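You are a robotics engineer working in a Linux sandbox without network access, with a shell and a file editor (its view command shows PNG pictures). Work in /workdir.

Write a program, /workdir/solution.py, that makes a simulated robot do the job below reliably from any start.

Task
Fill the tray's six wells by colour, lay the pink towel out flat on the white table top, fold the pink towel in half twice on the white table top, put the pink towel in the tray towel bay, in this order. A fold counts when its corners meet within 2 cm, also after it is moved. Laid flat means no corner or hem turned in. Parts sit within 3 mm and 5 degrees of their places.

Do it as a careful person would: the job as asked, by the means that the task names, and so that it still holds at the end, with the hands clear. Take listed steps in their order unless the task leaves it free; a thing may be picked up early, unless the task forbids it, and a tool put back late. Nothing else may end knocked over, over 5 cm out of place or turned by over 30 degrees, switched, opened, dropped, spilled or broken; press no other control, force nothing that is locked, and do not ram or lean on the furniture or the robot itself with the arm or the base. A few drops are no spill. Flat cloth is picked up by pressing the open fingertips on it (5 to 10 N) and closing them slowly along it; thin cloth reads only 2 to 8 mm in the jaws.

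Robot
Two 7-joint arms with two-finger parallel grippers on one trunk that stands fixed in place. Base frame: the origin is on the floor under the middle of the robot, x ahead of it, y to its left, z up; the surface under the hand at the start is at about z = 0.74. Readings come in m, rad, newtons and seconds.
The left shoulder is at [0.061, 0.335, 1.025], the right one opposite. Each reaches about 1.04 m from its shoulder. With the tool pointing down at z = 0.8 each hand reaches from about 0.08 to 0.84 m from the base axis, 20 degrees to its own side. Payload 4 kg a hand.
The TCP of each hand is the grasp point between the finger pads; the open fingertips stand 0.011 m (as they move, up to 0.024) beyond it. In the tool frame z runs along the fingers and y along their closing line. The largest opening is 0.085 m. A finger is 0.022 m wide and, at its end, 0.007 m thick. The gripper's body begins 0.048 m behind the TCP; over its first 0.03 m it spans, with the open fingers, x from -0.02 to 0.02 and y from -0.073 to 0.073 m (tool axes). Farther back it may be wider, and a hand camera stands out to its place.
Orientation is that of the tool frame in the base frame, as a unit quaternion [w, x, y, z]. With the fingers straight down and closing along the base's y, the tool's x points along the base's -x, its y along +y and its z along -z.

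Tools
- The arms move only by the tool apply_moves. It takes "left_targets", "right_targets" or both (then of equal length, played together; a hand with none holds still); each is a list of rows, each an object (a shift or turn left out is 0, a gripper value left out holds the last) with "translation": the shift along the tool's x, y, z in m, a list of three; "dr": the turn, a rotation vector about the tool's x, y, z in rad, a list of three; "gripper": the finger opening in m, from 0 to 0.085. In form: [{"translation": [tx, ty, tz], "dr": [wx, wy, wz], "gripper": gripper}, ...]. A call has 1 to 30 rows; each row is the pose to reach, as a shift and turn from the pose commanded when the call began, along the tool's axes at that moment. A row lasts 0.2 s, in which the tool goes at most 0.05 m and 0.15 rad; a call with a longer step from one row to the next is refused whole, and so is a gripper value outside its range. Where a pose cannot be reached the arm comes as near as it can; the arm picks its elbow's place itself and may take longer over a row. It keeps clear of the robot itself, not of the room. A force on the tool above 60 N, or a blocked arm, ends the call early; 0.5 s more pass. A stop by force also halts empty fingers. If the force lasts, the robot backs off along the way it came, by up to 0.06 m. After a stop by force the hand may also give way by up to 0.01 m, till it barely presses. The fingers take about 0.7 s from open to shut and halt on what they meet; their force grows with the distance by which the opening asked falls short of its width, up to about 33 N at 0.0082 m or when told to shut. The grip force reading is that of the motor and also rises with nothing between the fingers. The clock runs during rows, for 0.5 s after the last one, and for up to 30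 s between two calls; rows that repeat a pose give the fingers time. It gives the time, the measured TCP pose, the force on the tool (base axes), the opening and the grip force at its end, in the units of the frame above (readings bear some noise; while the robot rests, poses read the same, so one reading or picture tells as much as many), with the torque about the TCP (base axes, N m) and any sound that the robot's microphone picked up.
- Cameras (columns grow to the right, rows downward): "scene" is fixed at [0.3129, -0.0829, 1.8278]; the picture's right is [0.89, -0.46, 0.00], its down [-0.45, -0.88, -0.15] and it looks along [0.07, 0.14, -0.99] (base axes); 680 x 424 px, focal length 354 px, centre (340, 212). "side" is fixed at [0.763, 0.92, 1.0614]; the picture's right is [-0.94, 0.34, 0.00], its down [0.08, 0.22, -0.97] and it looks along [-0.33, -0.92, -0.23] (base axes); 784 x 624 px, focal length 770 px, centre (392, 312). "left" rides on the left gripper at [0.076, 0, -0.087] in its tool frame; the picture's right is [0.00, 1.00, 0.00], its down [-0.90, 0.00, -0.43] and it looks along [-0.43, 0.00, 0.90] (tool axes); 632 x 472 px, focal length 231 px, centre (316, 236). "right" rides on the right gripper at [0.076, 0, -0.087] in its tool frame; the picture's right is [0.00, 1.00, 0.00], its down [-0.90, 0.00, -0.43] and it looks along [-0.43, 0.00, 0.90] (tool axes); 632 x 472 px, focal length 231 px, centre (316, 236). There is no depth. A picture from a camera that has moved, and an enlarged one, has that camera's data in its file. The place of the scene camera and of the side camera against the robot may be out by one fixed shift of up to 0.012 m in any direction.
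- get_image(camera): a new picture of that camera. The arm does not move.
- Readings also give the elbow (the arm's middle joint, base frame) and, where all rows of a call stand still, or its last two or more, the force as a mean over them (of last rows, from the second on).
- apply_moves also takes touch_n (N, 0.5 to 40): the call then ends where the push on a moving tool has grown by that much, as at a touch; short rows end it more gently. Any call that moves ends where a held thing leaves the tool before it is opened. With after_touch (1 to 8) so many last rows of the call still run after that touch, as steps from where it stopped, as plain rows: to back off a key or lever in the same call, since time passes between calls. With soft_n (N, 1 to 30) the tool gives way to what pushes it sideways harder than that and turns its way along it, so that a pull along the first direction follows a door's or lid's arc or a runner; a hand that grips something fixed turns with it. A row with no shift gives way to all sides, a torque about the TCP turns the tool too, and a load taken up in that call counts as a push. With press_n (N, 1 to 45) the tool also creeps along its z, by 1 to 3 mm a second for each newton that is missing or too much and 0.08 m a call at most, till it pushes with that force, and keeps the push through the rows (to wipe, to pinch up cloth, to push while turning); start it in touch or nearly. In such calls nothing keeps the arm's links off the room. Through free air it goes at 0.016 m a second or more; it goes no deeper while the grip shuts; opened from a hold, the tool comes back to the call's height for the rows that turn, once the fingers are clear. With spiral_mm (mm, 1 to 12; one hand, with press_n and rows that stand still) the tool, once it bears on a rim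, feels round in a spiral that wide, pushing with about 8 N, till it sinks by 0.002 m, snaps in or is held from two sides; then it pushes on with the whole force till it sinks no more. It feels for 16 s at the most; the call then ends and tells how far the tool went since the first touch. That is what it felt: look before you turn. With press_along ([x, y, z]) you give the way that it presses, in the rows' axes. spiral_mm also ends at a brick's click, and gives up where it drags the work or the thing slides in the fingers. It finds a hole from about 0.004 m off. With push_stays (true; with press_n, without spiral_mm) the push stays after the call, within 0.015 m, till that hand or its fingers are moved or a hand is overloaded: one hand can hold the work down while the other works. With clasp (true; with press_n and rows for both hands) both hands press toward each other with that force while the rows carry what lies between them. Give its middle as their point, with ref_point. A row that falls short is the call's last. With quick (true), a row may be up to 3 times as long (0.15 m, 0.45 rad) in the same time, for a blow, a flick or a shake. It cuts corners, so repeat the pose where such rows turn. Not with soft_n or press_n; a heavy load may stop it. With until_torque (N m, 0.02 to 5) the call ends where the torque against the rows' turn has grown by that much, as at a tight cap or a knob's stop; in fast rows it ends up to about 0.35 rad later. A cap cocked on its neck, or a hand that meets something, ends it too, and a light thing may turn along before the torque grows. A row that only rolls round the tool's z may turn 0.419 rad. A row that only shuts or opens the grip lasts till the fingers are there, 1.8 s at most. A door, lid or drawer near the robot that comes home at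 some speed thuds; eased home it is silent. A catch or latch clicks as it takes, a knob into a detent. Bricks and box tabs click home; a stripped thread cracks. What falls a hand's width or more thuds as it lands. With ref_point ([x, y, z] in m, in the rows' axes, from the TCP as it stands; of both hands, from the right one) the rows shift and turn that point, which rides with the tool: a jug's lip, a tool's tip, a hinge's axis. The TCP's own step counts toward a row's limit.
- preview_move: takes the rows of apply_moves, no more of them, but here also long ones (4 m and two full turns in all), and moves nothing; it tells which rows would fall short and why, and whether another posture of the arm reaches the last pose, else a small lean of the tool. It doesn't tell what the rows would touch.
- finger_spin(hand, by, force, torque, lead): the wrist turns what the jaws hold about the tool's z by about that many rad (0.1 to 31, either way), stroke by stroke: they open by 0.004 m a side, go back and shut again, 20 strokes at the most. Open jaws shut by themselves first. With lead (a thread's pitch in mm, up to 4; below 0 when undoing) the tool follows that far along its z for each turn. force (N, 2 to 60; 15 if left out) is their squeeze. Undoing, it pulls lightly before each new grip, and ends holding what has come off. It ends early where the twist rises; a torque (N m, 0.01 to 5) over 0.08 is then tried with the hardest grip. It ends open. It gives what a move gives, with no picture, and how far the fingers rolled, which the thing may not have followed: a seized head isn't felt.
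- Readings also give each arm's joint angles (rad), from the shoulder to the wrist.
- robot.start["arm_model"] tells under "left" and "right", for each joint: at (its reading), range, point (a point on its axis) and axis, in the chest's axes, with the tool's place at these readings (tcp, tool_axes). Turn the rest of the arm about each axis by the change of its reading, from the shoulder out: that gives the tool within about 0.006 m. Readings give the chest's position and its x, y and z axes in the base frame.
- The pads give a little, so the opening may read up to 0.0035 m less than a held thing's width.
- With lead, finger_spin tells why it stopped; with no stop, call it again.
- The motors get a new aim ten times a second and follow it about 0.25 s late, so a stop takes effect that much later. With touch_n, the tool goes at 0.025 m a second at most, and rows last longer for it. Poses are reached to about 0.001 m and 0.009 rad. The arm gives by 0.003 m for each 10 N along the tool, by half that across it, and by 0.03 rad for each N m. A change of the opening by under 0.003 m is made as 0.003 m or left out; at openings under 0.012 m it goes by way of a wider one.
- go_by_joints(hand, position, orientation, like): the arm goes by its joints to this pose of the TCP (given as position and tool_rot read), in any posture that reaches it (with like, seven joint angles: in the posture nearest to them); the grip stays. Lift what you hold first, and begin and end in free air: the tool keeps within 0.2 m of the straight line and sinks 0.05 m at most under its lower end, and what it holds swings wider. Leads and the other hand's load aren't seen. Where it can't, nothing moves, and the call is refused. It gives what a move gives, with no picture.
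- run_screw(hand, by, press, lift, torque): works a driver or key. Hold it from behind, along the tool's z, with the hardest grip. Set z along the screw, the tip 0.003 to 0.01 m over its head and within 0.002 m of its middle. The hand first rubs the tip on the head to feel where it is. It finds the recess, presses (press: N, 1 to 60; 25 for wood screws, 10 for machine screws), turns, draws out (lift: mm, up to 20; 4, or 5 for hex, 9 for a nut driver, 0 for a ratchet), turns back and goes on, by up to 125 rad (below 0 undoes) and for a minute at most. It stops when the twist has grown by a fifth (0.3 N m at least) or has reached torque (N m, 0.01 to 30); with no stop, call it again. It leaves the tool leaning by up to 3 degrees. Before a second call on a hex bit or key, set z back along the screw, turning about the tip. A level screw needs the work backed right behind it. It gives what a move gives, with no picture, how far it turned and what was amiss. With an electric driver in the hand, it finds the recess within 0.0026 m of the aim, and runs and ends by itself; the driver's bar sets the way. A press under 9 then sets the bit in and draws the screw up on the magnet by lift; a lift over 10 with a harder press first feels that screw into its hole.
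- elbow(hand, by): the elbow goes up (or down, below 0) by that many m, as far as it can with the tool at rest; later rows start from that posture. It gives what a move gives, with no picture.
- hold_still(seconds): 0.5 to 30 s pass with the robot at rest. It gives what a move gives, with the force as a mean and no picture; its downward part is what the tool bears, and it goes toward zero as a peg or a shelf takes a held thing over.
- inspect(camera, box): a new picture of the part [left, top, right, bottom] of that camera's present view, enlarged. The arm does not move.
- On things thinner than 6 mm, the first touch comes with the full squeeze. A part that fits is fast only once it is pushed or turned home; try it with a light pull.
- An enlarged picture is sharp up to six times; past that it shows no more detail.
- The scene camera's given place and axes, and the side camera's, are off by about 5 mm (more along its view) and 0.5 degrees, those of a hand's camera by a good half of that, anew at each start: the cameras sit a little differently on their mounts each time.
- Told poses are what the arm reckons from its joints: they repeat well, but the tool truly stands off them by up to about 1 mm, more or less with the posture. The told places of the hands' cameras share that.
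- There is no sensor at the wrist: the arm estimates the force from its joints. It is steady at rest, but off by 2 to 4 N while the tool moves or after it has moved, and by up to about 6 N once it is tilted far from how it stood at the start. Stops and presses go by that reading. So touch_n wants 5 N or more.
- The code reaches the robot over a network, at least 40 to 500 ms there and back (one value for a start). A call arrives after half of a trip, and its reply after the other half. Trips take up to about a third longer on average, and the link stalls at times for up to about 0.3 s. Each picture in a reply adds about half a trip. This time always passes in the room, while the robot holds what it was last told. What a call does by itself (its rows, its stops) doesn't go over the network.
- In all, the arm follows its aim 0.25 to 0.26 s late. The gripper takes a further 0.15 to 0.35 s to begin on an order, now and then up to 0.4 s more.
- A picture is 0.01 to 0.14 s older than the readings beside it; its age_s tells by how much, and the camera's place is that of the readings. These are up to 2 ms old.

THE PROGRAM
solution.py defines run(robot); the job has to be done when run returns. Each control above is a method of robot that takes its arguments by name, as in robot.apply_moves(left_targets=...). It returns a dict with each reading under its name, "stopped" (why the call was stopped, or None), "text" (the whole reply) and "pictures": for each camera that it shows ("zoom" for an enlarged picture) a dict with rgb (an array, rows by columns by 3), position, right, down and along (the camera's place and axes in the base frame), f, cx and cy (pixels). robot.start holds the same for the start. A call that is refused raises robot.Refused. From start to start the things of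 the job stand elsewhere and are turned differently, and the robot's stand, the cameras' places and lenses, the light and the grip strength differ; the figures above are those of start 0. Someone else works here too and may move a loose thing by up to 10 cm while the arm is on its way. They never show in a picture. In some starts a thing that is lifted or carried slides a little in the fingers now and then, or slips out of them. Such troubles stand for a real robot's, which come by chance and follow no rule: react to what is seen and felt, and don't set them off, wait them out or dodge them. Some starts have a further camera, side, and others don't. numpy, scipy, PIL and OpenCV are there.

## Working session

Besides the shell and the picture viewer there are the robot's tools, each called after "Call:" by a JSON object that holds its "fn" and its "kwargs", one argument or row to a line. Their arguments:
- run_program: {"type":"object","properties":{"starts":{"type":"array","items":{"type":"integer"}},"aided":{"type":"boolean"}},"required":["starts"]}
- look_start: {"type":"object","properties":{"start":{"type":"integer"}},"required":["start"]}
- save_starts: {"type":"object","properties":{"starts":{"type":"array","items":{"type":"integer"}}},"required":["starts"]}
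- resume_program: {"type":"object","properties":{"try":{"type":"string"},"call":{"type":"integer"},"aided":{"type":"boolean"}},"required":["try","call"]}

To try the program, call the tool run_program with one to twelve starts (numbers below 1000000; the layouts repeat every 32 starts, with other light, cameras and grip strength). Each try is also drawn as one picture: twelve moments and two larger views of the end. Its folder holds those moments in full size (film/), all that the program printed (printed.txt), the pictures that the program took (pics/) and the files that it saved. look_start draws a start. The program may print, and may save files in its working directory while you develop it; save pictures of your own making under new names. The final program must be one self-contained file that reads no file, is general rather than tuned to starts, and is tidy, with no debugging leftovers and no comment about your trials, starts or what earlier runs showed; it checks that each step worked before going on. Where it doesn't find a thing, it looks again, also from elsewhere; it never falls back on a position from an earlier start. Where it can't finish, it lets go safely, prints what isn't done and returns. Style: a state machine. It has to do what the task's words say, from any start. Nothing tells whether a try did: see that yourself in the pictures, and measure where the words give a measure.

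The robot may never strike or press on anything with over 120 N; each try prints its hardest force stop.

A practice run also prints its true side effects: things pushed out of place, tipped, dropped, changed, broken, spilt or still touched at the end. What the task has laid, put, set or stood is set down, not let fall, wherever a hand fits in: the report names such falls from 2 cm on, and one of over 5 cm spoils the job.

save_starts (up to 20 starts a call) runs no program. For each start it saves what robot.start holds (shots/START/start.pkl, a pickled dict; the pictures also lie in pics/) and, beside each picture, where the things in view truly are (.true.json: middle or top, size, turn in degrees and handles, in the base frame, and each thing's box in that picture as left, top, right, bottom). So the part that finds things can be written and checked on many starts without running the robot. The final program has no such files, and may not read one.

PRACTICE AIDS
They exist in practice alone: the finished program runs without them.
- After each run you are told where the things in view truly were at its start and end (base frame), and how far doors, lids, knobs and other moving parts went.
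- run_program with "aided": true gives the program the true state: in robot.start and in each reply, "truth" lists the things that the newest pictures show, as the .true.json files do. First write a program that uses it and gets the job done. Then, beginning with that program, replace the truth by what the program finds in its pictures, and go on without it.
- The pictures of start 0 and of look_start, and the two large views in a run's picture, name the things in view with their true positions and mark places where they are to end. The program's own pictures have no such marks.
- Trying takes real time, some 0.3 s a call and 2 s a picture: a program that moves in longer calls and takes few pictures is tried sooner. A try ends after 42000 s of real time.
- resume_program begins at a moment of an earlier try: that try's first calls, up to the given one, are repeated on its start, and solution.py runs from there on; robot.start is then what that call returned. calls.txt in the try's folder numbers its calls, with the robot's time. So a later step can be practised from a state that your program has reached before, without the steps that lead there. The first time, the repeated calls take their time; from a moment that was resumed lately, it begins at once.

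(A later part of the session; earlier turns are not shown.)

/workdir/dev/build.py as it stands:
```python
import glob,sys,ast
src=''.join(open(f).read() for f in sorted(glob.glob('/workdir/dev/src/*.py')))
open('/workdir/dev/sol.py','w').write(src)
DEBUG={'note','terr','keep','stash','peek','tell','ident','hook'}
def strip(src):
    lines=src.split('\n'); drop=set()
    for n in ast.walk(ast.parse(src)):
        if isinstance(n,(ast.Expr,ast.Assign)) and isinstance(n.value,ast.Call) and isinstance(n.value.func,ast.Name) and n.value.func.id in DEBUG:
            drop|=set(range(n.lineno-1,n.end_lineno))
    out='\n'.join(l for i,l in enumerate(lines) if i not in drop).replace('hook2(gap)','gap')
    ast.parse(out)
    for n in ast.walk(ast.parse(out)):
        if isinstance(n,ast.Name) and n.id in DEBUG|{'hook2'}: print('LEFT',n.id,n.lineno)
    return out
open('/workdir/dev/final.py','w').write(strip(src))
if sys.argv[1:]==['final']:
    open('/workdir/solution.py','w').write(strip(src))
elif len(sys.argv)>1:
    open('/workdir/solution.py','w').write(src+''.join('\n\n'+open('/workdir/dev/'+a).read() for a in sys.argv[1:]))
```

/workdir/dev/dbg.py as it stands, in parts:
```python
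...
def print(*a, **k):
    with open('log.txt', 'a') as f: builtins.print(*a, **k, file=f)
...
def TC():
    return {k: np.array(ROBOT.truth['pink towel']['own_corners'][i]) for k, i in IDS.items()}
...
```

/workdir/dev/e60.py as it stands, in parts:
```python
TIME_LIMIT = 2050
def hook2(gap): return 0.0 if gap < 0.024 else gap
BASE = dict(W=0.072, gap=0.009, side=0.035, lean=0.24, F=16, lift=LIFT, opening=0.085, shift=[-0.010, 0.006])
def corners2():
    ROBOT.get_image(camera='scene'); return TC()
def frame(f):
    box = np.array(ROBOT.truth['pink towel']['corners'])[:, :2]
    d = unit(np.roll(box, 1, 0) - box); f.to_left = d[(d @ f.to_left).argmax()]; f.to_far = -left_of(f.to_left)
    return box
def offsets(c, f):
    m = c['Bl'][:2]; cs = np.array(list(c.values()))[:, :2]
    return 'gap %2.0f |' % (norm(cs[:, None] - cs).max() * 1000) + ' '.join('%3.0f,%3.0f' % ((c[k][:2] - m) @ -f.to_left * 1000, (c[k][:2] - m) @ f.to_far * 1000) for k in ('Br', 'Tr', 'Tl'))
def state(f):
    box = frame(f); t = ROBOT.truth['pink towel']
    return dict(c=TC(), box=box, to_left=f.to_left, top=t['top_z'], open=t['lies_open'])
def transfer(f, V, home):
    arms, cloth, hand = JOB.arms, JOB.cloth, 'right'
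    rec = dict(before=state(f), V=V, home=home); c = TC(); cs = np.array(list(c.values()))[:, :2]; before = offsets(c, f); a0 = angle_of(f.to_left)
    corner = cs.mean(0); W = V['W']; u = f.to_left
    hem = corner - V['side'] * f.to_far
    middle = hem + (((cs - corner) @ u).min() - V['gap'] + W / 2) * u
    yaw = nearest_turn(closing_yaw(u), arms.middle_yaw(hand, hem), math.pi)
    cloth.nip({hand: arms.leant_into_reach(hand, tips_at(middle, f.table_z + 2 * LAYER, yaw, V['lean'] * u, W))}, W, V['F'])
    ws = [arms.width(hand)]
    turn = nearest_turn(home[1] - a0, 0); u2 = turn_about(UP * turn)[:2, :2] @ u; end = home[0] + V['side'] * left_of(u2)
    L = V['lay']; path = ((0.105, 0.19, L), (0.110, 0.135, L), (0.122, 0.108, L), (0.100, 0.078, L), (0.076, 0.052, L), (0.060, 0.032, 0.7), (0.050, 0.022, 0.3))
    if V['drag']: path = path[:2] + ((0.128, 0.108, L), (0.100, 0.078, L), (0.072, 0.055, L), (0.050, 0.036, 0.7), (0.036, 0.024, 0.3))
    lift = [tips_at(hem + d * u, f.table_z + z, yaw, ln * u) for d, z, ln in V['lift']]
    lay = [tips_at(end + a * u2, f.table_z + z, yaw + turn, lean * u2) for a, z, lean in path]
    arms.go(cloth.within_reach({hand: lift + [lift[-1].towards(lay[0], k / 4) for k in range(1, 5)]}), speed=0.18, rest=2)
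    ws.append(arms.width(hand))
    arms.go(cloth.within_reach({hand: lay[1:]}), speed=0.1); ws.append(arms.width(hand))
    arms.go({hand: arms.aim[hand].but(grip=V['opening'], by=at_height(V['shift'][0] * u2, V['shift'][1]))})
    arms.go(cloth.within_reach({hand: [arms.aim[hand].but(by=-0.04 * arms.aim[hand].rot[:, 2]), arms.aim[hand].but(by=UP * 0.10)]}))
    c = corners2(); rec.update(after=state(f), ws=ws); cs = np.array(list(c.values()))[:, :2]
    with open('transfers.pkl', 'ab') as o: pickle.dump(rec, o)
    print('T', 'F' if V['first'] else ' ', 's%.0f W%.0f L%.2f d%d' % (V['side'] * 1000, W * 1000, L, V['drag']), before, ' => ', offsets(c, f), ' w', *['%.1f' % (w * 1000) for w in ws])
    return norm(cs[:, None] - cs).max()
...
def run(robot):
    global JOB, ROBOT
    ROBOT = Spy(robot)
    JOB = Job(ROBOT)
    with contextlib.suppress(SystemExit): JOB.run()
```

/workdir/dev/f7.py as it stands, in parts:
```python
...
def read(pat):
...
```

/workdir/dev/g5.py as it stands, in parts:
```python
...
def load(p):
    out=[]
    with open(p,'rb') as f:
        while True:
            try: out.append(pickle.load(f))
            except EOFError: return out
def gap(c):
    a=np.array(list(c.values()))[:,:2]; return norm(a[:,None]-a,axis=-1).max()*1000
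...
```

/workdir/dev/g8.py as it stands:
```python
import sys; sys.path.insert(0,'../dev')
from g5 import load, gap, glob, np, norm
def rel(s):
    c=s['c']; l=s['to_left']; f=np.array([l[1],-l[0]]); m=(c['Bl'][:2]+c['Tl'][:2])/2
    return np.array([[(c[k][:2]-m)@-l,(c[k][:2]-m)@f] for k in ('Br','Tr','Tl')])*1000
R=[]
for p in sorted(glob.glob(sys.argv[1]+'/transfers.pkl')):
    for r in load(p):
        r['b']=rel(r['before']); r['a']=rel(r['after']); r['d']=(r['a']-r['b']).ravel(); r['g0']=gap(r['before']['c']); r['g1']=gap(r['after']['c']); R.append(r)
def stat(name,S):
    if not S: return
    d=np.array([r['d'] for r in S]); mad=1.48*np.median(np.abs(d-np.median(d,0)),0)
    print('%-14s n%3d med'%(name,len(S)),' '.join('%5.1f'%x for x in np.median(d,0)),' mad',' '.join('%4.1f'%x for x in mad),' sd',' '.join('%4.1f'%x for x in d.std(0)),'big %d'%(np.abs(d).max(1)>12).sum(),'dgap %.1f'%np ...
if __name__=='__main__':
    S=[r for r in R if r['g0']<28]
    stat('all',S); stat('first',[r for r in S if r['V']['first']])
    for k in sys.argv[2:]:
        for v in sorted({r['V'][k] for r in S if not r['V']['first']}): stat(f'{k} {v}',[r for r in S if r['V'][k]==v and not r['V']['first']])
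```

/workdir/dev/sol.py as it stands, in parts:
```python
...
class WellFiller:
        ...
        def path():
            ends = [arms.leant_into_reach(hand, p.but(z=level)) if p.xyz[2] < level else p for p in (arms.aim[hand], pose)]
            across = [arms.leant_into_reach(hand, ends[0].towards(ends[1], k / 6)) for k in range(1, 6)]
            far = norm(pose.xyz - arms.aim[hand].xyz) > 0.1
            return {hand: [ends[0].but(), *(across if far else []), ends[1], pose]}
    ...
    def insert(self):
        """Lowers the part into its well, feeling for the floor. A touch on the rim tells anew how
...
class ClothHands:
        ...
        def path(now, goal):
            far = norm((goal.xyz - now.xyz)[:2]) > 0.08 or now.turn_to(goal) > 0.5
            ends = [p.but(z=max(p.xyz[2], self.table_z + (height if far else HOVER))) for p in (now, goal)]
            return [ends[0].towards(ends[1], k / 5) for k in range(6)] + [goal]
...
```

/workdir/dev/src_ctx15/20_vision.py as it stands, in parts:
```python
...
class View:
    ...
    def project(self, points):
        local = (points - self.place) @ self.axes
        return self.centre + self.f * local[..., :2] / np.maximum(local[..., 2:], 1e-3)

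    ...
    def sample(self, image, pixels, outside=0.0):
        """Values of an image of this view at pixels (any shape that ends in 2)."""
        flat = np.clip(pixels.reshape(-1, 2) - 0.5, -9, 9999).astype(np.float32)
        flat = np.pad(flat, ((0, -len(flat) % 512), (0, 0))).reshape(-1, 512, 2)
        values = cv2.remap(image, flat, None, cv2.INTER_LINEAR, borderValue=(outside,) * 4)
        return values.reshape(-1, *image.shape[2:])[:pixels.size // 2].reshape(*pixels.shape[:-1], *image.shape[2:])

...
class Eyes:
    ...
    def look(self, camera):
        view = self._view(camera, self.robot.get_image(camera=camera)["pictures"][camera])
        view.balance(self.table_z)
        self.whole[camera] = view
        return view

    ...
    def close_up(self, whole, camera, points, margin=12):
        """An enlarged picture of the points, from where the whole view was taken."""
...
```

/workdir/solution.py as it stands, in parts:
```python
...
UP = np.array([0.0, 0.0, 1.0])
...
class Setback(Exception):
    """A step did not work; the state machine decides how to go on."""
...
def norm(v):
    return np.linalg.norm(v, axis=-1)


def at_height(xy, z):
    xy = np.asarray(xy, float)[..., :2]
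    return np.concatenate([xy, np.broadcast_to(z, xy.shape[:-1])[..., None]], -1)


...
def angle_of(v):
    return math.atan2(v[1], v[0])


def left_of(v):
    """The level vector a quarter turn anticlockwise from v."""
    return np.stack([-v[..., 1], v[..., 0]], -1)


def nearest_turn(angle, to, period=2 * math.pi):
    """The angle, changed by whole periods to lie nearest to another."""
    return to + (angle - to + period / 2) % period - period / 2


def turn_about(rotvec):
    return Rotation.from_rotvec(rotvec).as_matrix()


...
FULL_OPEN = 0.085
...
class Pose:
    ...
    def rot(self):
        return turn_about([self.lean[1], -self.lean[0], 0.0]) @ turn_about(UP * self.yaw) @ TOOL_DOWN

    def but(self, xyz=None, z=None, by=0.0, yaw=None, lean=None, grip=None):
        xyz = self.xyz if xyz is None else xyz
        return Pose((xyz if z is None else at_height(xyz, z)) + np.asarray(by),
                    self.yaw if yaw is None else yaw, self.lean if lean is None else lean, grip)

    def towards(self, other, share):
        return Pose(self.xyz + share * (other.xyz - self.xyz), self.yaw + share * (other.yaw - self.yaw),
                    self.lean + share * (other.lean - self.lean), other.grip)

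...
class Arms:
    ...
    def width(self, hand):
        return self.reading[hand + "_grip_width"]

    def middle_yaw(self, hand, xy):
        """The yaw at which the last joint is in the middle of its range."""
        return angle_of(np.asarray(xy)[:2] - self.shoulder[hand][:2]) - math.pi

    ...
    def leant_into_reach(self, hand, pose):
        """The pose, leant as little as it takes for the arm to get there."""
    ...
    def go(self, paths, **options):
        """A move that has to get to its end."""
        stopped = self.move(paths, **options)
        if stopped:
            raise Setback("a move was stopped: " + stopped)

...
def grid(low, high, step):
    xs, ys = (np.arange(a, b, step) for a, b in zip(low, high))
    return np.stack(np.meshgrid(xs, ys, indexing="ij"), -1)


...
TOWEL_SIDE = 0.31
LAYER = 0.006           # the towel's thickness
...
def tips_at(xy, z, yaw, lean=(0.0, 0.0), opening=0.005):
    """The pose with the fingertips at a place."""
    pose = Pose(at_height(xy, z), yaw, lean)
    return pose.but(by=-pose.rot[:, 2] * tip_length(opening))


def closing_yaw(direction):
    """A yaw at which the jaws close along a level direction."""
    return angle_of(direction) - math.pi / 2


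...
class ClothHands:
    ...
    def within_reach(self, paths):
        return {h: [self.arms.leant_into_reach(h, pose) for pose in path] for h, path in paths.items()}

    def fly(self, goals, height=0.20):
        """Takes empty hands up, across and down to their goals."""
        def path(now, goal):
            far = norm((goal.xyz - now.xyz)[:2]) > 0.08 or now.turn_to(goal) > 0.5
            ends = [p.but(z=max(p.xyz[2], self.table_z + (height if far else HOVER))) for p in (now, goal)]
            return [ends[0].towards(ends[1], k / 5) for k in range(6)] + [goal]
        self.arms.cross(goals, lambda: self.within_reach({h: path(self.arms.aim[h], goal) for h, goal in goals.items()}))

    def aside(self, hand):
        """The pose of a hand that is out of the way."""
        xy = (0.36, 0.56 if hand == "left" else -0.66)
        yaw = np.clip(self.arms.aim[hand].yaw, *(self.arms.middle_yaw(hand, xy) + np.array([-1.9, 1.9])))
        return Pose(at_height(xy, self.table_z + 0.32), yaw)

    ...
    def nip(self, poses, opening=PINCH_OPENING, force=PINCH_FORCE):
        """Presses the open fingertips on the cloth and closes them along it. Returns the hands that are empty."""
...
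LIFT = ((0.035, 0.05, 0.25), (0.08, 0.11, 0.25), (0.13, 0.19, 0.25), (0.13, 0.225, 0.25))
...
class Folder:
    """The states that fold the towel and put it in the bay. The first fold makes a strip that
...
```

```bash
cd /workdir/runs/102_start83/pics; python3 -c "
import cv2,numpy as np
ims=[cv2.imread(f) for f in ('485_zoom.png','488_zoom.png','491_zoom.png','495_left.png')]
ims=[cv2.resize(i,(632,472)) for i in ims]
cv2.imwrite('/workdir/dev/m1.png',np.vstack([np.hstack(ims[:2]),np.hstack(ims[2:])]))"
```

```text
(no output)
```

View /workdir/dev/m1.png

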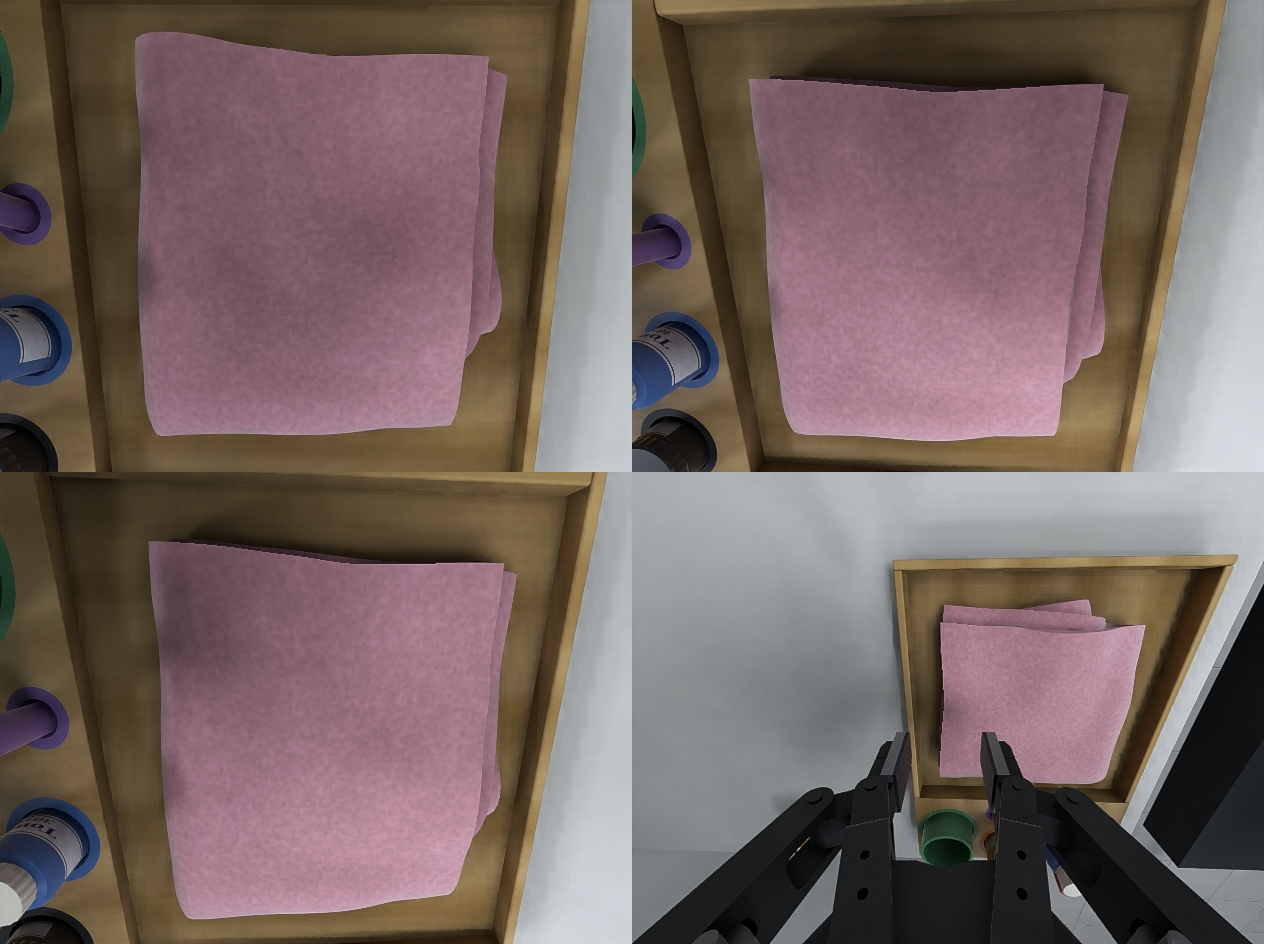

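```bash
cd /workdir/runs; cat ../dev/e58.py | head -60; cat > ../dev/g13.py <<'EOF'
import sys; sys.argv=['','101_*']; sys.path.insert(0,'../dev')
from g8 import *
S=[]
for p in sorted(glob.glob('097_*/transfers.pkl')):
    for r in load(p):
        r['b']=rel(dict(c=r['before']['c'],to_left=r['to_left'])); r['a']=rel(dict(c=r['stowed']['c'],to_left=r['along'])); r['d']=(r['a']-r['b']).ravel(); r['g0']=gap(r['before']['c']); r['g1']=gap(r['stowed']['c']); r['p']=p[9:11]; S.append(r)
if __name__=='__main__':
  for r in S:
    V=r['variant']
    if r['g0']<26: print(r['p'],'F' if V['first'] else ' ','B' if V['bay'] else ' ','g%.0f W%.0f l%.2f F%.0f'%(V['STACK_GAP']*1000,V['STACK_OPENING']*1000,V['STACK_LEAN'],V['STACK_FORCE']),V['STOW'] if not isinstance(V['STOW'],tuple) else V['STOW'][-1][0],'w%.1f'%(r['carried']['w']*1000),'b',r['b'].ravel().round().astype(int),'d',r['d'].round().astype(int),'gap %.0f %.0f'%(r['g0'],r['g1']),r['stowed']['open'])
EOF
python3 ../dev/g13.py
```

```text
import types
TIME_LIMIT = 2300
def hook2(gap): return 0.0 if gap < 0.024 else gap
NOMINAL = dict(STACK_GAP=0.010, STACK_OPENING=0.072, STACK_LEAN=0.24, STACK_FORCE=14.0, STOW=STOW)
PATHS = [STOW, STOW[:5] + ((0.060, 0.028, 0.7), (0.046, 0.012, 0.3)), STOW[:5] + ((0.060, 0.032, 0.85), (0.050, 0.020, 0.7))]
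REC = {}
_tell = tell
def tell(tag):
    _tell(tag)
    if tag in ('pinched3', 'carried', 'held3', 'stowed', 'before'):
        a = JOB.arms.pose('right'); w = JOB.arms.width('right'); t = ROBOT.truth['pink towel']
        REC[tag] = dict(c=TC(), tip=a.xyz + a.rot[:, 2] * tip_length(w), w=w, box=np.array(t['corners']), top=t['top_z'], open=t['lies_open'], gf=JOB.arms.reading['right_grasp_force'])
def true_gap():
    c = np.array(list(TC().values()))[:, :2]; return norm(c[:, None] - c).max()
def record(f, variant):
    with open('transfers.pkl', 'ab') as o: pickle.dump(dict(REC, variant=variant), o)
_stow = Folder.stow
DONE = [0]
def stow(f):
    global TRAY_FLOOR, TIME_LIMIT
    G = globals(); rng = np.random.default_rng(int(JOB.arms.reading['time'] * 1000))
    ROBOT.get_image(camera='scene')
    centre = np.array(list(TC().values()))[:, :2].mean(0) + TOWEL_SIDE / 4 * (f.to_left - f.to_far)
    rot = np.array([at_height(f.to_far, 0.0), at_height(f.to_left, 0.0), UP]).T
    fake = types.SimpleNamespace(rot=rot, place=lambda xy: at_height(centre, 0.74))
    def from_truth():
        c = TC(); f.stack = np.array([c[k][:2] for k in ('Br', 'Tr', 'Bl', 'Tl')])
        box = np.array(ROBOT.truth['pink towel']['corners'])[:, :2]
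        f.cloth.latest.outline = np.vstack([np.linspace(box[k], box[k - 1], 40) for k in range(4)])
        d = unit(np.roll(box, 1, 0) - box); f.to_left = d[(d @ f.to_left).argmax()]; f.to_far = -left_of(f.to_left)
    first = True
    while DONE[0] < 9:
        DONE[0] += 1
        v = dict(NOMINAL); path = 0
        if not first:
            from_truth(); path = int(rng.integers(3))
            v = dict(STACK_GAP=rng.choice([0.005, 0.011]), STACK_OPENING=rng.choice([0.066, 0.072, 0.078]), STACK_LEAN=rng.choice([0.19, 0.25, 0.32]), STACK_FORCE=rng.choice([9.0, 14.0, 19.0]), STOW=PATHS[path])
        G.update(v); REC.clear(); tell('before'); REC['to_left'] = f.to_left
        floor, TRAY_FLOOR, f.sight_tray = TRAY_FLOOR, 0.0, lambda: fake
        try: _stow(f)
        finally:
            TRAY_FLOOR = floor; del f.sight_tray; G.update(NOMINAL); REC['along'] = f.to_left
            record(f, dict(v, STOW=path, first=first, bay=False))
        first = False
        if true_gap() > 0.034:
            f.cloth.towel_at = centre
            raise Setback('spoiled')
    from_truth(); REC.clear(); tell('before'); REC['to_left'] = f.to_left; REC['tray'] = JOB.wells.tray.top
    try: _stow(f)
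    finally: REC['along'] = f.to_left; record(f, dict(NOMINAL, STOW=0, first=False, bay=True))
    with contextlib.suppress(Setback): f.check_bay()
    return "check all"
Folder.stow = stow
def run(robot):
    global JOB, ROBOT
    ROBOT = Spy(robot)
    JOB = Job(ROBOT)
    JOB.run()
80 F   g10 W72 l0.24 F14 0 w12.3 b [-3  1  6 -4  7  3] d [-12   0 -12  -2   0  -1] gap 15 21 0.25
80     g11 W78 l0.32 F14 1 w13.6 b [-15   2  -7  -5   7   3] d [10 -3 -3  3  3 -3] gap 21 19 0.25
80     g5 W72 l0.19 F14 1 w12.3 b [ -5  -2 -10  -3   9   0] d [-7 -3 -1 -3 -1  0] gap 19 20 0.26
80     g11 W66 l0.32 F19 1 w10.8 b [-12  -4 -11  -5   8  -1] d [  3 -10  -3  -3  -1   1] gap 20 22 0.26
80     g5 W72 l0.19 F14 0 w11.7 b [-10 -13 -15  -7   6  -1] d [-14   2   7  -2  -5   1] gap 22 28 0.27
80     g11 W72 l0.32 F9 2 w11.2 b [-18   2 -19 -10   1   1] d [ -6 -94  -7  -4  -3   1] gap 22 96 0.26
80   B g10 W72 l0.24 F14 0 w12.8 b [ -3  -8   5 -12   3   6] d [-3 -3  0 -3 -2 -3] gap 18 18 0.27
81 F   g10 W72 l0.24 F14 0 w12.5 b [  2 -15   5  -7   8   5] d [-8 -4  1 -3  0 -4] gap 21 24 0.27
81     g5 W78 l0.19 F14 1 w17.3 b [ -6 -19   6 -10   8   1] d [-13   4  -8  -1  -3   1] gap 24 30 0.27
81 F   g10 W72 l0.24 F14 0 w9.6 b [ -6  -9   0 -12   7   3] d [-38   5  -8  -1  -1   0] gap 18 50 0.27
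82 F   g10 W72 l0.24 F14 0 w11.7 b [-3 -4  4 -3  6  4] d [ 1  0  1  0  1 -1] gap 15 15 0.26
82     g5 W78 l0.25 F14 1 w13.5 b [-2 -4  5 -3  7  3] d [-9  3 -5  2  0  1] gap 15 17 0.26
82     g11 W66 l0.32 F19 1 w11.1 b [-10  -1   1  -1   6   4] d [ 5 -2  0 -2 -1 -1] gap 17 12 0.27
82     g11 W66 l0.32 F9 0 w10.8 b [-6 -3  0 -3  5  3] d [-19  -9 -16   7  -2   2] gap 12 32 0.24
82 F   g10 W72 l0.24 F14 0 w11.1 b [ -3  -5   4 -10   6   2] d [ 0  1  0  1  1 -1] gap 13 15 0.27
82     g5 W78 l0.25 F9 0 w13.2 b [ -4  -3   3 -10   8   0] d [-3 -3  5 -5  0 -2] gap 15 23 0.29
82     g11 W66 l0.19 F9 2 w9.3 b [ -7  -6   8 -15   8  -2] d [ 16 -24  -9 -19   0   0] gap 23 37 0.27
83 F   g10 W72 l0.24 F14 0 w12.5 b [-4  1  3 -1  7  0] d [-14   3 -12   1  -1  -1] gap 14 24 0.25
83     g5 W66 l0.19 F14 1 w12.5 b [-17   5  -8   0   5  -1] d [-10   0  -5   4   0   0] gap 24 33 0.25
83 F   g10 W72 l0.24 F14 0 w12.2 b [-1 -4  5 -4  6  3] d [-1  0 -8  1  2 -1] gap 13 15 0.27
83     g5 W72 l0.19 F19 0 w13.4 b [-1 -3 -2 -3  7  1] d [-3  3 -3  1  0  0] gap 15 15 0.27
83     g5 W78 l0.25 F19 0 w13.4 b [-4  0 -5 -2  7  1] d [-6  0 -5  0 -1  0] gap 15 17 0.27
83     g11 W72 l0.32 F14 1 w13.1 b [-11   0 -11  -2   7   1] d [-14   5  -6   5  -1   1] gap 17 30 0.26
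83 F   g10 W72 l0.24 F14 0 w12.5 b [-3 -1  4 -5  6  1] d [-2  3  2 -2  0  0] gap 12 16 0.26
83   B g10 W72 l0.24 F14 0 w12.5 b [-5  3  6 -8  6  0] d [-2 -1  2 -4 -2 -1] gap 16 21 0.27
84 F   g10 W72 l0.24 F14 0 w13.2 b [-7  7  2  1  4  1] d [ 10 -12   0  -5  -2  -1] gap 13 7 0.26
84     g11 W78 l0.19 F19 1 w15.1 b [ 3 -5  3 -5  2  0] d [-16  -1   2  -7  -2   0] gap 7 19 0.27
84     g11 W78 l0.19 F19 1 w16.1 b [-13  -7   6 -12   0   1] d [-3 -2  1 -7 -2  1] gap 19 25 0.27
84     g11 W72 l0.25 F14 0 w12.0 b [-15  -9   7 -19  -1   2] d [  0 -14  -7   2  -2   0] gap 25 28 0.26
84 F   g10 W72 l0.24 F14 0 w12.4 b [-6  4  3  2  5  0] d [ 1  1 -7  3 -2  1] gap 12 9 0.26
84     g11 W66 l0.19 F14 0 w13.7 b [-5  5 -4  4  4  0] d [ 0 -2  0 -2 -1  0] gap 9 8 0.26
84     g11 W78 l0.32 F9 1 w13.7 b [-4  3 -3  2  3  1] d [-15   4  -4   1  -4   0] gap 8 21 0.25
84     g5 W72 l0.32 F14 0 w13.7 b [-19   7  -7   4  -1   1] d [ 19 -14  10  -4   4   1] gap 21 9 0.26
84   B g10 W72 l0.24 F14 0 w13.9 b [ 1 -6  4  0  3  2] d [-14   9   4  -2  -1   0] gap 9 22 0.26
85 F   g10 W72 l0.24 F14 0 w11.8 b [ -4  -9   8 -14   4   1] d [26 -9 -1 -1 -1 -1] gap 18 32 0.27
85     g11 W66 l0.19 F14 0 w9.9 b [  5 -24 -12 -15  -1   1] d [ 2 -3 -4  2 -4 -1] gap 26 30 0.26
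85 F   g10 W72 l0.24 F14 0 w8.7 b [-3 -6  5 -7  8  0] d [  8 -33  -5  -3  -1  -2] gap 15 42 0.27
86 F   g10 W72 l0.24 F14 0 w11.6 b [ 0 -9  7 -9  8  2] d [ 10 -12   8  -9  -2  -2] gap 17 28 0.27
86     g5 W78 l0.25 F14 1 w13.3 b [  5 -21  10 -18   4   0] d [-9 -1 -4 -4  0 -1] gap 23 25 0.27
86     g11 W66 l0.19 F9 0 w11.6 b [ -5 -22   6 -22   4  -1] d [ -9  -5 -12   3  -5   3] gap 25 33 0.27
86 F   g10 W72 l0.24 F14 0 w12.1 b [-5 -4  5 -8  5  1] d [ 8 -6  9 -5 -1 -1] gap 12 21 0.27
86     g11 W72 l0.19 F14 1 w10.9 b [  2 -10  12 -14   3   0] d [ 0 -7  1 -7 -1 -1] gap 21 27 0.26
86 F   g10 W72 l0.24 F14 0 w11.6 b [-9  0  0 -6  7  4] d [ 5 -7  4 -3  0 -2] gap 16 16 0.26
86   B g10 W72 l0.24 F14 0 w10.4 b [-4 -7  4 -9  8  2] d [-3  1  2 -4 -2  0] gap 16 16 0.26
87 F   g10 W72 l0.24 F14 0 w12.7 b [-3  1  1  0  8  1] d [-1  1  2 -1 -1 -1] gap 16 14 0.26
87     g5 W72 l0.25 F19 0 w12.7 b [-4  2  3 -1  7  0] d [-4  2  1  0 -4  0] gap 14 13 0.26
87     g5 W78 l0.25 F14 1 w14.0 b [-8  5  4 -2  4  0] d [-5 -1 -3 -1 -3  2] gap 13 15 0.26
87     g11 W78 l0.32 F19 0 w13.5 b [-13   5   1  -3   0   2] d [-4  4 -2 -2 -1  0] gap 15 20 0.26
87     g5 W72 l0.25 F14 0 w13.5 b [-16   9  -2  -5   0   2] d [ 1  0  1 -3  1  1] gap 20 23 0.26
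87     g5 W78 l0.25 F14 1 w15.1 b [-15   9  -1  -9   1   3] d [ 2 -4 -3  2  0 -1] gap 23 16 0.25
87     g11 W66 l0.32 F9 1 w11.6 b [-13   6  -4  -6   1   2] d [-6 10  1  1 -1  2] gap 16 28 0.26
87   B g10 W72 l0.24 F14 0 w12.7 b [ 2 -5  8 -6  7 -3] d [-7  3 -5 -3 -1 -1] gap 18 16 0.25
88 F   g10 W72 l0.24 F14 0 w9.1 b [ -2 -12   5 -16   6   1] d [-10  -3  -2  -4  -2  -3] gap 18 22 0.27
88     g5 W72 l0.32 F9 2 w13.3 b [-15 -12  -1 -20   3  -2] d [-20   4 -18 -15  -1   1] gap 22 40 0.28
88 F   g10 W72 l0.24 F14 0 w11.0 b [ -5  -1   4 -10   7  -1] d [-14   4  -3   0  -1  -1] gap 15 26 0.25
88     g5 W78 l0.32 F14 2 w13.7 b [-12   3   4 -15   9  -5] d [ 1  0  3 -1 -1  3] gap 24 25 0.27
88     g11 W78 l0.25 F14 0 w13.3 b [-11   3   6 -16   8  -2] d [ 0  2  2 -1  0  1] gap 25 28 0.26
89 F   g10 W72 l0.24 F14 0 w13.1 b [ 1 -3  4 -4  6 -1] d [-2  2  0 -6  1 -1] gap 12 16 0.27
89     g5 W66 l0.25 F9 2 w14.4 b [ -2   0   4 -10   7  -2] d [-2 -2 -6  1  0  0] gap 16 14 0.27
89     g11 W66 l0.19 F14 0 w12.7 b [-3 -2 -2 -8  7 -2] d [ 1 -1  6 -3  1 -1] gap 14 18 0.27
89     g5 W66 l0.32 F9 0 w14.1 b [ -2  -3   4 -11   8  -2] d [-3 -1  0 -1  0  0] gap 18 20 0.27
89     g5 W66 l0.19 F14 0 w13.7 b [ -4  -4   5 -12   9  -2] d [  0   0 -12   4  -1   0] gap 20 17 0.27
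89     g11 W72 l0.19 F19 2 w14.4 b [-4 -4 -7 -8  8 -2] d [ 1  0 -2  0  0  0] gap 17 18 0.27
89     g5 W66 l0.25 F9 1 w15.2 b [-3 -4 -9 -8  8 -2] d [ 0 -4 -1 -1  0  0] gap 18 20 0.27
89     g5 W72 l0.19 F9 1 w15.2 b [ -3  -9 -10 -10   8  -1] d [-5  1  2 -3  1 -1] gap 20 20 0.27
89     g5 W72 l0.19 F19 0 w14.8 b [ -9  -7  -9 -12   9  -3] d [-2  1  7 -2 -1  0] gap 20 20 0.27
89   B g10 W72 l0.24 F14 0 w10.4 b [-12  -6  -2 -14   8  -3] d [ 15 -30  -5  -4  -2   0] gap 20 40 0.28
90 F   g10 W72 l0.24 F14 0 w12.8 b [ -3  -4   6 -10  10  -4] d [ 1 -3  2 -1  0 -1] gap 21 23 0.27
90     g5 W78 l0.19 F14 0 w14.4 b [ -2  -7   8 -11  10  -5] d [-2 -1  3 -2  1 -1] gap 23 28 0.28
90 F   g10 W72 l0.24 F14 0 w12.8 b [-2  0  2  0  5  2] d [-2  2 -4 -1  1 -1] gap 11 12 0.27
90     g11 W66 l0.25 F9 0 w12.5 b [-4  2 -2 -1  6  1] d [ 4  0 -9  2  1  0] gap 12 17 0.26
90     g5 W66 l0.32 F14 0 w13.4 b [ -1   1 -11   1   6   2] d [-25   5  -8   2   0   0] gap 17 33 0.25
91 F   g10 W72 l0.24 F14 0 w12.3 b [ 0 -5  8 -8  5  2] d [  8   0   9 -10   0  -1] gap 14 27 0.25
91     g11 W66 l0.19 F14 1 w9.5 b [  4 -12  10 -21   3   0] d [ 28 -45 -27  12  -5   0] gap 24 68 0.25
91 F   g10 W72 l0.24 F14 0 w12.9 b [-4 -2  3  0  7  2] d [-2  1 -1 -2  1 -1] gap 15 16 0.28
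91     g5 W78 l0.25 F19 2 w14.7 b [-6 -1  2 -1  8  1] d [-23 -18  -3  -1  -3   1] gap 16 39 0.27
```

```bash
cd /workdir/dev; grep -n "class Pose" -A42 src/10_motion.py; grep -n "def close_up" -A22 src/20_vision.py
```

```text
34:class Pose:
35-    """A place of the TCP. The tool points down, turned by yaw about the vertical
36-    (not wrapped), then leant so that the fingers point along the level vector lean."""
37-
38-    def __init__(self, xyz, yaw, lean=(0.0, 0.0), grip=None):
39-        self.xyz = np.array(xyz, float)
40-        self.yaw = float(yaw)
41-        self.lean = np.array(lean, float)
42-        self.grip = grip
43-
44-    @classmethod
45-    def of(cls, xyz, rot, near_yaw):
46-        z = rot[:, 2]
47-        lean = unit(z[:2]) * math.atan2(norm(z[:2]), -z[2])
48-        level = turn_about([lean[1], -lean[0], 0.0]).T @ rot @ TOOL_DOWN
49-        return cls(xyz, nearest_turn(angle_of(level[:, 0]), near_yaw), lean)
50-
51-    @functools.cached_property
52-    def rot(self):
53-        return turn_about([self.lean[1], -self.lean[0], 0.0]) @ turn_about(UP * self.yaw) @ TOOL_DOWN
54-
55-    def but(self, xyz=None, z=None, by=0.0, yaw=None, lean=None, grip=None):
56-        xyz = self.xyz if xyz is None else xyz
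57-        return Pose((xyz if z is None else at_height(xyz, z)) + np.asarray(by),
58-                    self.yaw if yaw is None else yaw, self.lean if lean is None else lean, grip)
59-
60-    def towards(self, other, share):
61-        return Pose(self.xyz + share * (other.xyz - self.xyz), self.yaw + share * (other.yaw - self.yaw),
62-                    self.lean + share * (other.lean - self.lean), other.grip)
63-
64-    def turn_to(self, other):
65-        """A bound on the angle through which the tool turns on its way to another pose."""
66-        leaning, most = norm(other.lean - self.lean), max(norm(self.lean), norm(other.lean))
67-        return math.hypot(abs(other.yaw - self.yaw) + leaning * most / 2, leaning)
68-
69-    def clearance(self, opening, points):
70-        """The distance of each point from the hand."""
71-        local = ((points - self.xyz) @ self.rot)[:, None]
72-        boxes = hand_boxes(opening)
73-        return norm(np.maximum(np.maximum(boxes[:, 0] - local, local - boxes[:, 1]), 0)).min(1)
74-
75-
76-class Arms:
172:    def close_up(self, whole, camera, points, margin=12):
173-        """An enlarged picture of the points, from where the whole view was taken."""
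174-        pixels = whole.project(np.asarray(points).reshape(-1, 3))
175-        size = np.array([whole.width, whole.height])
176-        span = size * np.clip(((np.ptp(pixels, axis=0) + 2 * margin) / size).max(), 1 / 5, 1)
177-        corner = np.clip((pixels.min(0) + pixels.max(0) - span) / 2, 0, size - span)
178-        box = [int(v) for v in (*corner, *(corner + span))]
179-        return self._view(camera, self.robot.inspect(camera=camera, box=box)["pictures"]["zoom"])
180-
181-
182-def resample(outline, count):
183-    """Evenly spaced places on a closed polygon: the edge each lies on and how far along it."""
184-    lengths = norm(np.roll(outline, -1, 0) - outline)
185-    ends = np.cumsum(lengths)
186-    at = (np.arange(count) + 0.5) / count * ends[-1]
187-    edge = np.searchsorted(ends, at)
188-    return edge, 1 - (ends[edge] - at) / lengths[edge]
189-
190-
191-def silhouette(view, pieces, covers=(), count=110):
192-    """Points on the outline of convex pieces, clear of those that only cover them, and the
193-    outline's normals in the picture."""
194-    pixels = [view.project(p).astype(np.float32) for p in (*pieces, *covers)]
```

```bash
cd /workdir/dev; python3 - <<'EOF'
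s=open('e60.py').read()
a=s.index("def transfer(f, V, home):"); b=s.index("def run(robot):")
new='''def hem_picture(f, corner, u, yaw, tag):
    arms, cloth = JOB.arms, JOB.cloth
    far = -left_of(u); at = corner - 0.10 * far
    pose = tips_at(at - 0.055 * u, f.table_z + 0.055, yaw, 0.65 * u)
    pose = pose.but(by=at_height(-far * (0.076 * pose.rot[:2, 0] @ far), 0.0), grip=FULL_OPEN)
    arms.go(cloth.within_reach({'right': [pose.but(by=UP * 0.06), pose]}))
    v = JOB.eyes.look('right')
    pts = at_height(corner + grid((-0.03, -0.18), (0.07, 0.02), 0.0005)[::-1, :] @ np.array([u, far]), f.table_z + 0.012)
    v = JOB.eyes.close_up(v, 'right', pts[::20, ::20], margin=2)
    cv2.imwrite(tag + '.jpg', np.clip(v.sample(v.raw.astype(np.float32), v.project(pts)) * 200 / v.white, 0, 255).astype(np.uint8)[..., ::-1])
    arms.go(cloth.within_reach({'right': [pose.but(by=UP * 0.06)]}))
def transfer(f, V, home):
    arms, cloth, hand = JOB.arms, JOB.cloth, 'right'
    rec = dict(before=state(f), V=V, home=home, n=DONE[0]); c = TC(); cs = np.array(list(c.values()))[:, :2]; before = offsets(c, f); a0 = angle_of(f.to_left)
    corner = cs.mean(0); W = V['W']; u = f.to_left
    hem = corner - V['side'] * f.to_far
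    middle = hem + (((cs - corner) @ u).min() - V['gap'] + W / 2) * u
    yaw = nearest_turn(closing_yaw(u), arms.middle_yaw(hand, hem), math.pi)
    cloth.nip({hand: arms.leant_into_reach(hand, tips_at(middle, f.table_z + 2 * LAYER, yaw, V['lean'] * u, W))}, W, V['F'])
    ws = [arms.width(hand)]
    turn = nearest_turn(home[1] - a0, 0); u2 = turn_about(UP * turn)[:2, :2] @ u; near = left_of(u2); end = home[0] + V['side'] * near
    path = ((0.105, 0.19, 0.9, 1), (0.110, 0.135, 0.9, 1), (0.122, 0.108, 0.9, 0.8), (0.100, 0.078, 0.9, 0.5), (0.076, 0.052, 0.9, 0.22), (0.060, 0.032, 0.7, 0.05), (0.050, 0.022, 0.3, 0))
    lat = V['lat'] * (0.078 - V['side'])
    lift = [tips_at(hem + d * u, f.table_z + z, yaw, ln * u) for d, z, ln in LIFT[:3]]
    lay = [tips_at(end + a * u2 + s * lat * near, f.table_z + z, yaw + turn, lean * u2 + V['roll'] * min(1, 3 * s) * near) for a, z, lean, s in path]
    arms.go(cloth.within_reach({hand: lift + [lift[-1].towards(lay[0], k / 4) for k in range(1, 5)]}), speed=0.18, rest=2)
    ws.append(arms.width(hand))
    arms.go(cloth.within_reach({hand: lay[1:]}), speed=0.1); ws.append(arms.width(hand))
    arms.go({hand: arms.aim[hand].but(grip=V['opening'], by=at_height(V['shift'][0] * u2, V['shift'][1]))})
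    arms.go(cloth.within_reach({hand: [arms.aim[hand].but(by=-0.04 * arms.aim[hand].rot[:, 2]), arms.aim[hand].but(by=UP * 0.10)]}))
    c = corners2(); rec.update(after=state(f), ws=ws); cs = np.array(list(c.values()))[:, :2]
    with open('transfers.pkl', 'ab') as o: pickle.dump(rec, o)
    print('T', DONE[0], 'F' if V['first'] else ' ', 's%.0f lat%.1f r%.1f' % (V['side'] * 1000, V['lat'], V['roll']), before, ' => ', offsets(c, f), ' w', *['%.1f' % (w * 1000) for w in ws], rec['after']['open'])
    try: hem_picture(f, (c['Bl'][:2] + c['Tl'][:2]) / 2, f.to_left, yaw + turn, 'h%02d' % DONE[0])
    except Exception as e:
        import traceback; print(traceback.format_exc())
    return norm(cs[:, None] - cs).max()
DONE = [0]
def stow(f):
    rng = np.random.default_rng(int(JOB.arms.reading['time'] * 1000))
    JOB.cloth.fly({'left': JOB.cloth.aside('left')})
    c = corners2(); frame(f); home = np.array(list(c.values()))[:, :2].mean(0), angle_of(f.to_left); first = True
    while JOB.arms.reading['time'] < TIME_LIMIT and DONE[0] < 24:
        DONE[0] += 1
        V = dict(BASE, W=0.073, first=first, side=rng.choice([0.038, 0.048, 0.058]), lat=rng.choice([1.0, 2.2]), roll=rng.choice([0.0, 0.4]))
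        first = False
        if transfer(f, V, home) > 0.038:
            f.cloth.towel_at = home[0] + TOWEL_SIDE / 4 * (f.to_left - f.to_far)
            raise Setback('spoiled')
    raise SystemExit
Folder.stow = stow
'''
s=s[:a]+new+s[b:]
s=s.replace("TIME_LIMIT = 2050","TIME_LIMIT = 1900")
open('e62.py','w').write(s)
EOF
python3 build.py dbg.py e62.py; cd ..; python3 -c "import solution"; python3 dev/undef.py solution.py | grep -v "unused local"; cd dev; grep -n "def grid" -A6 src/*.py; grep -n "def sample" -A8 src/20_vision.py; python3 - <<'EOF'
import sys; sys.path.insert(0,'/workdir/dev')
from off import *
d=load('../runs/102_start83/k02_corner.pkl'); v=d['views'][0]
corner=d['guess']; u=-d['outward'][0]; far=d['outward'][1]
pts = at_height(corner + grid((-0.03, -0.18), (0.07, 0.02), 0.0005)[::-1, :] @ np.array([u, far]), 0.752)
im=np.clip(v.sample(v.raw.astype(np.float32), v.project(pts)) * 200 / v.white, 0, 255).astype(np.uint8)[..., ::-1]
print(im.shape, cv2.imwrite('/tmp/x.jpg',im))
pose = tips_at(corner - 0.055 * u, 0.795, 0.1, 0.65 * u); print(pose.rot[:2,0]@far, 0.076 * pose.rot[:2, 0] @ far)
EOF
```

```text
unused globals ['USE_TRUTH', 'revive', 'run', 'time', 'under_look']
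unused methods []
unread attrs set()
src/30_things.py:166:def grid(low, high, step):
src/30_things.py-167-    xs, ys = (np.arange(a, b, step) for a, b in zip(low, high))
src/30_things.py-168-    return np.stack(np.meshgrid(xs, ys, indexing="ij"), -1)
src/30_things.py-169-
src/30_things.py-170-
src/30_things.py-171-class Tray:
src/30_things.py-172-    """The tray: the middle of its top, its turn, and each well's place on it by colour."""
56:    def sample(self, image, pixels, outside=0.0):
57-        """Values of an image of this view at pixels (any shape that ends in 2)."""
58-        flat = np.clip(pixels.reshape(-1, 2) - 0.5, -9, 9999).astype(np.float32)
59-        flat = np.pad(flat, ((0, -len(flat) % 512), (0, 0))).reshape(-1, 512, 2)
60-        values = cv2.remap(image, flat, None, cv2.INTER_LINEAR, borderValue=(outside,) * 4)
61-        return values.reshape(-1, *image.shape[2:])[:pixels.size // 2].reshape(*pixels.shape[:-1], *image.shape[2:])
62-
63-    def sees(self, pixels):
64-        return self.sample(self.hidden, pixels, outside=255) == 0
(200, 400, 3) True
-0.9938384286983649 -0.07553172058107574
```

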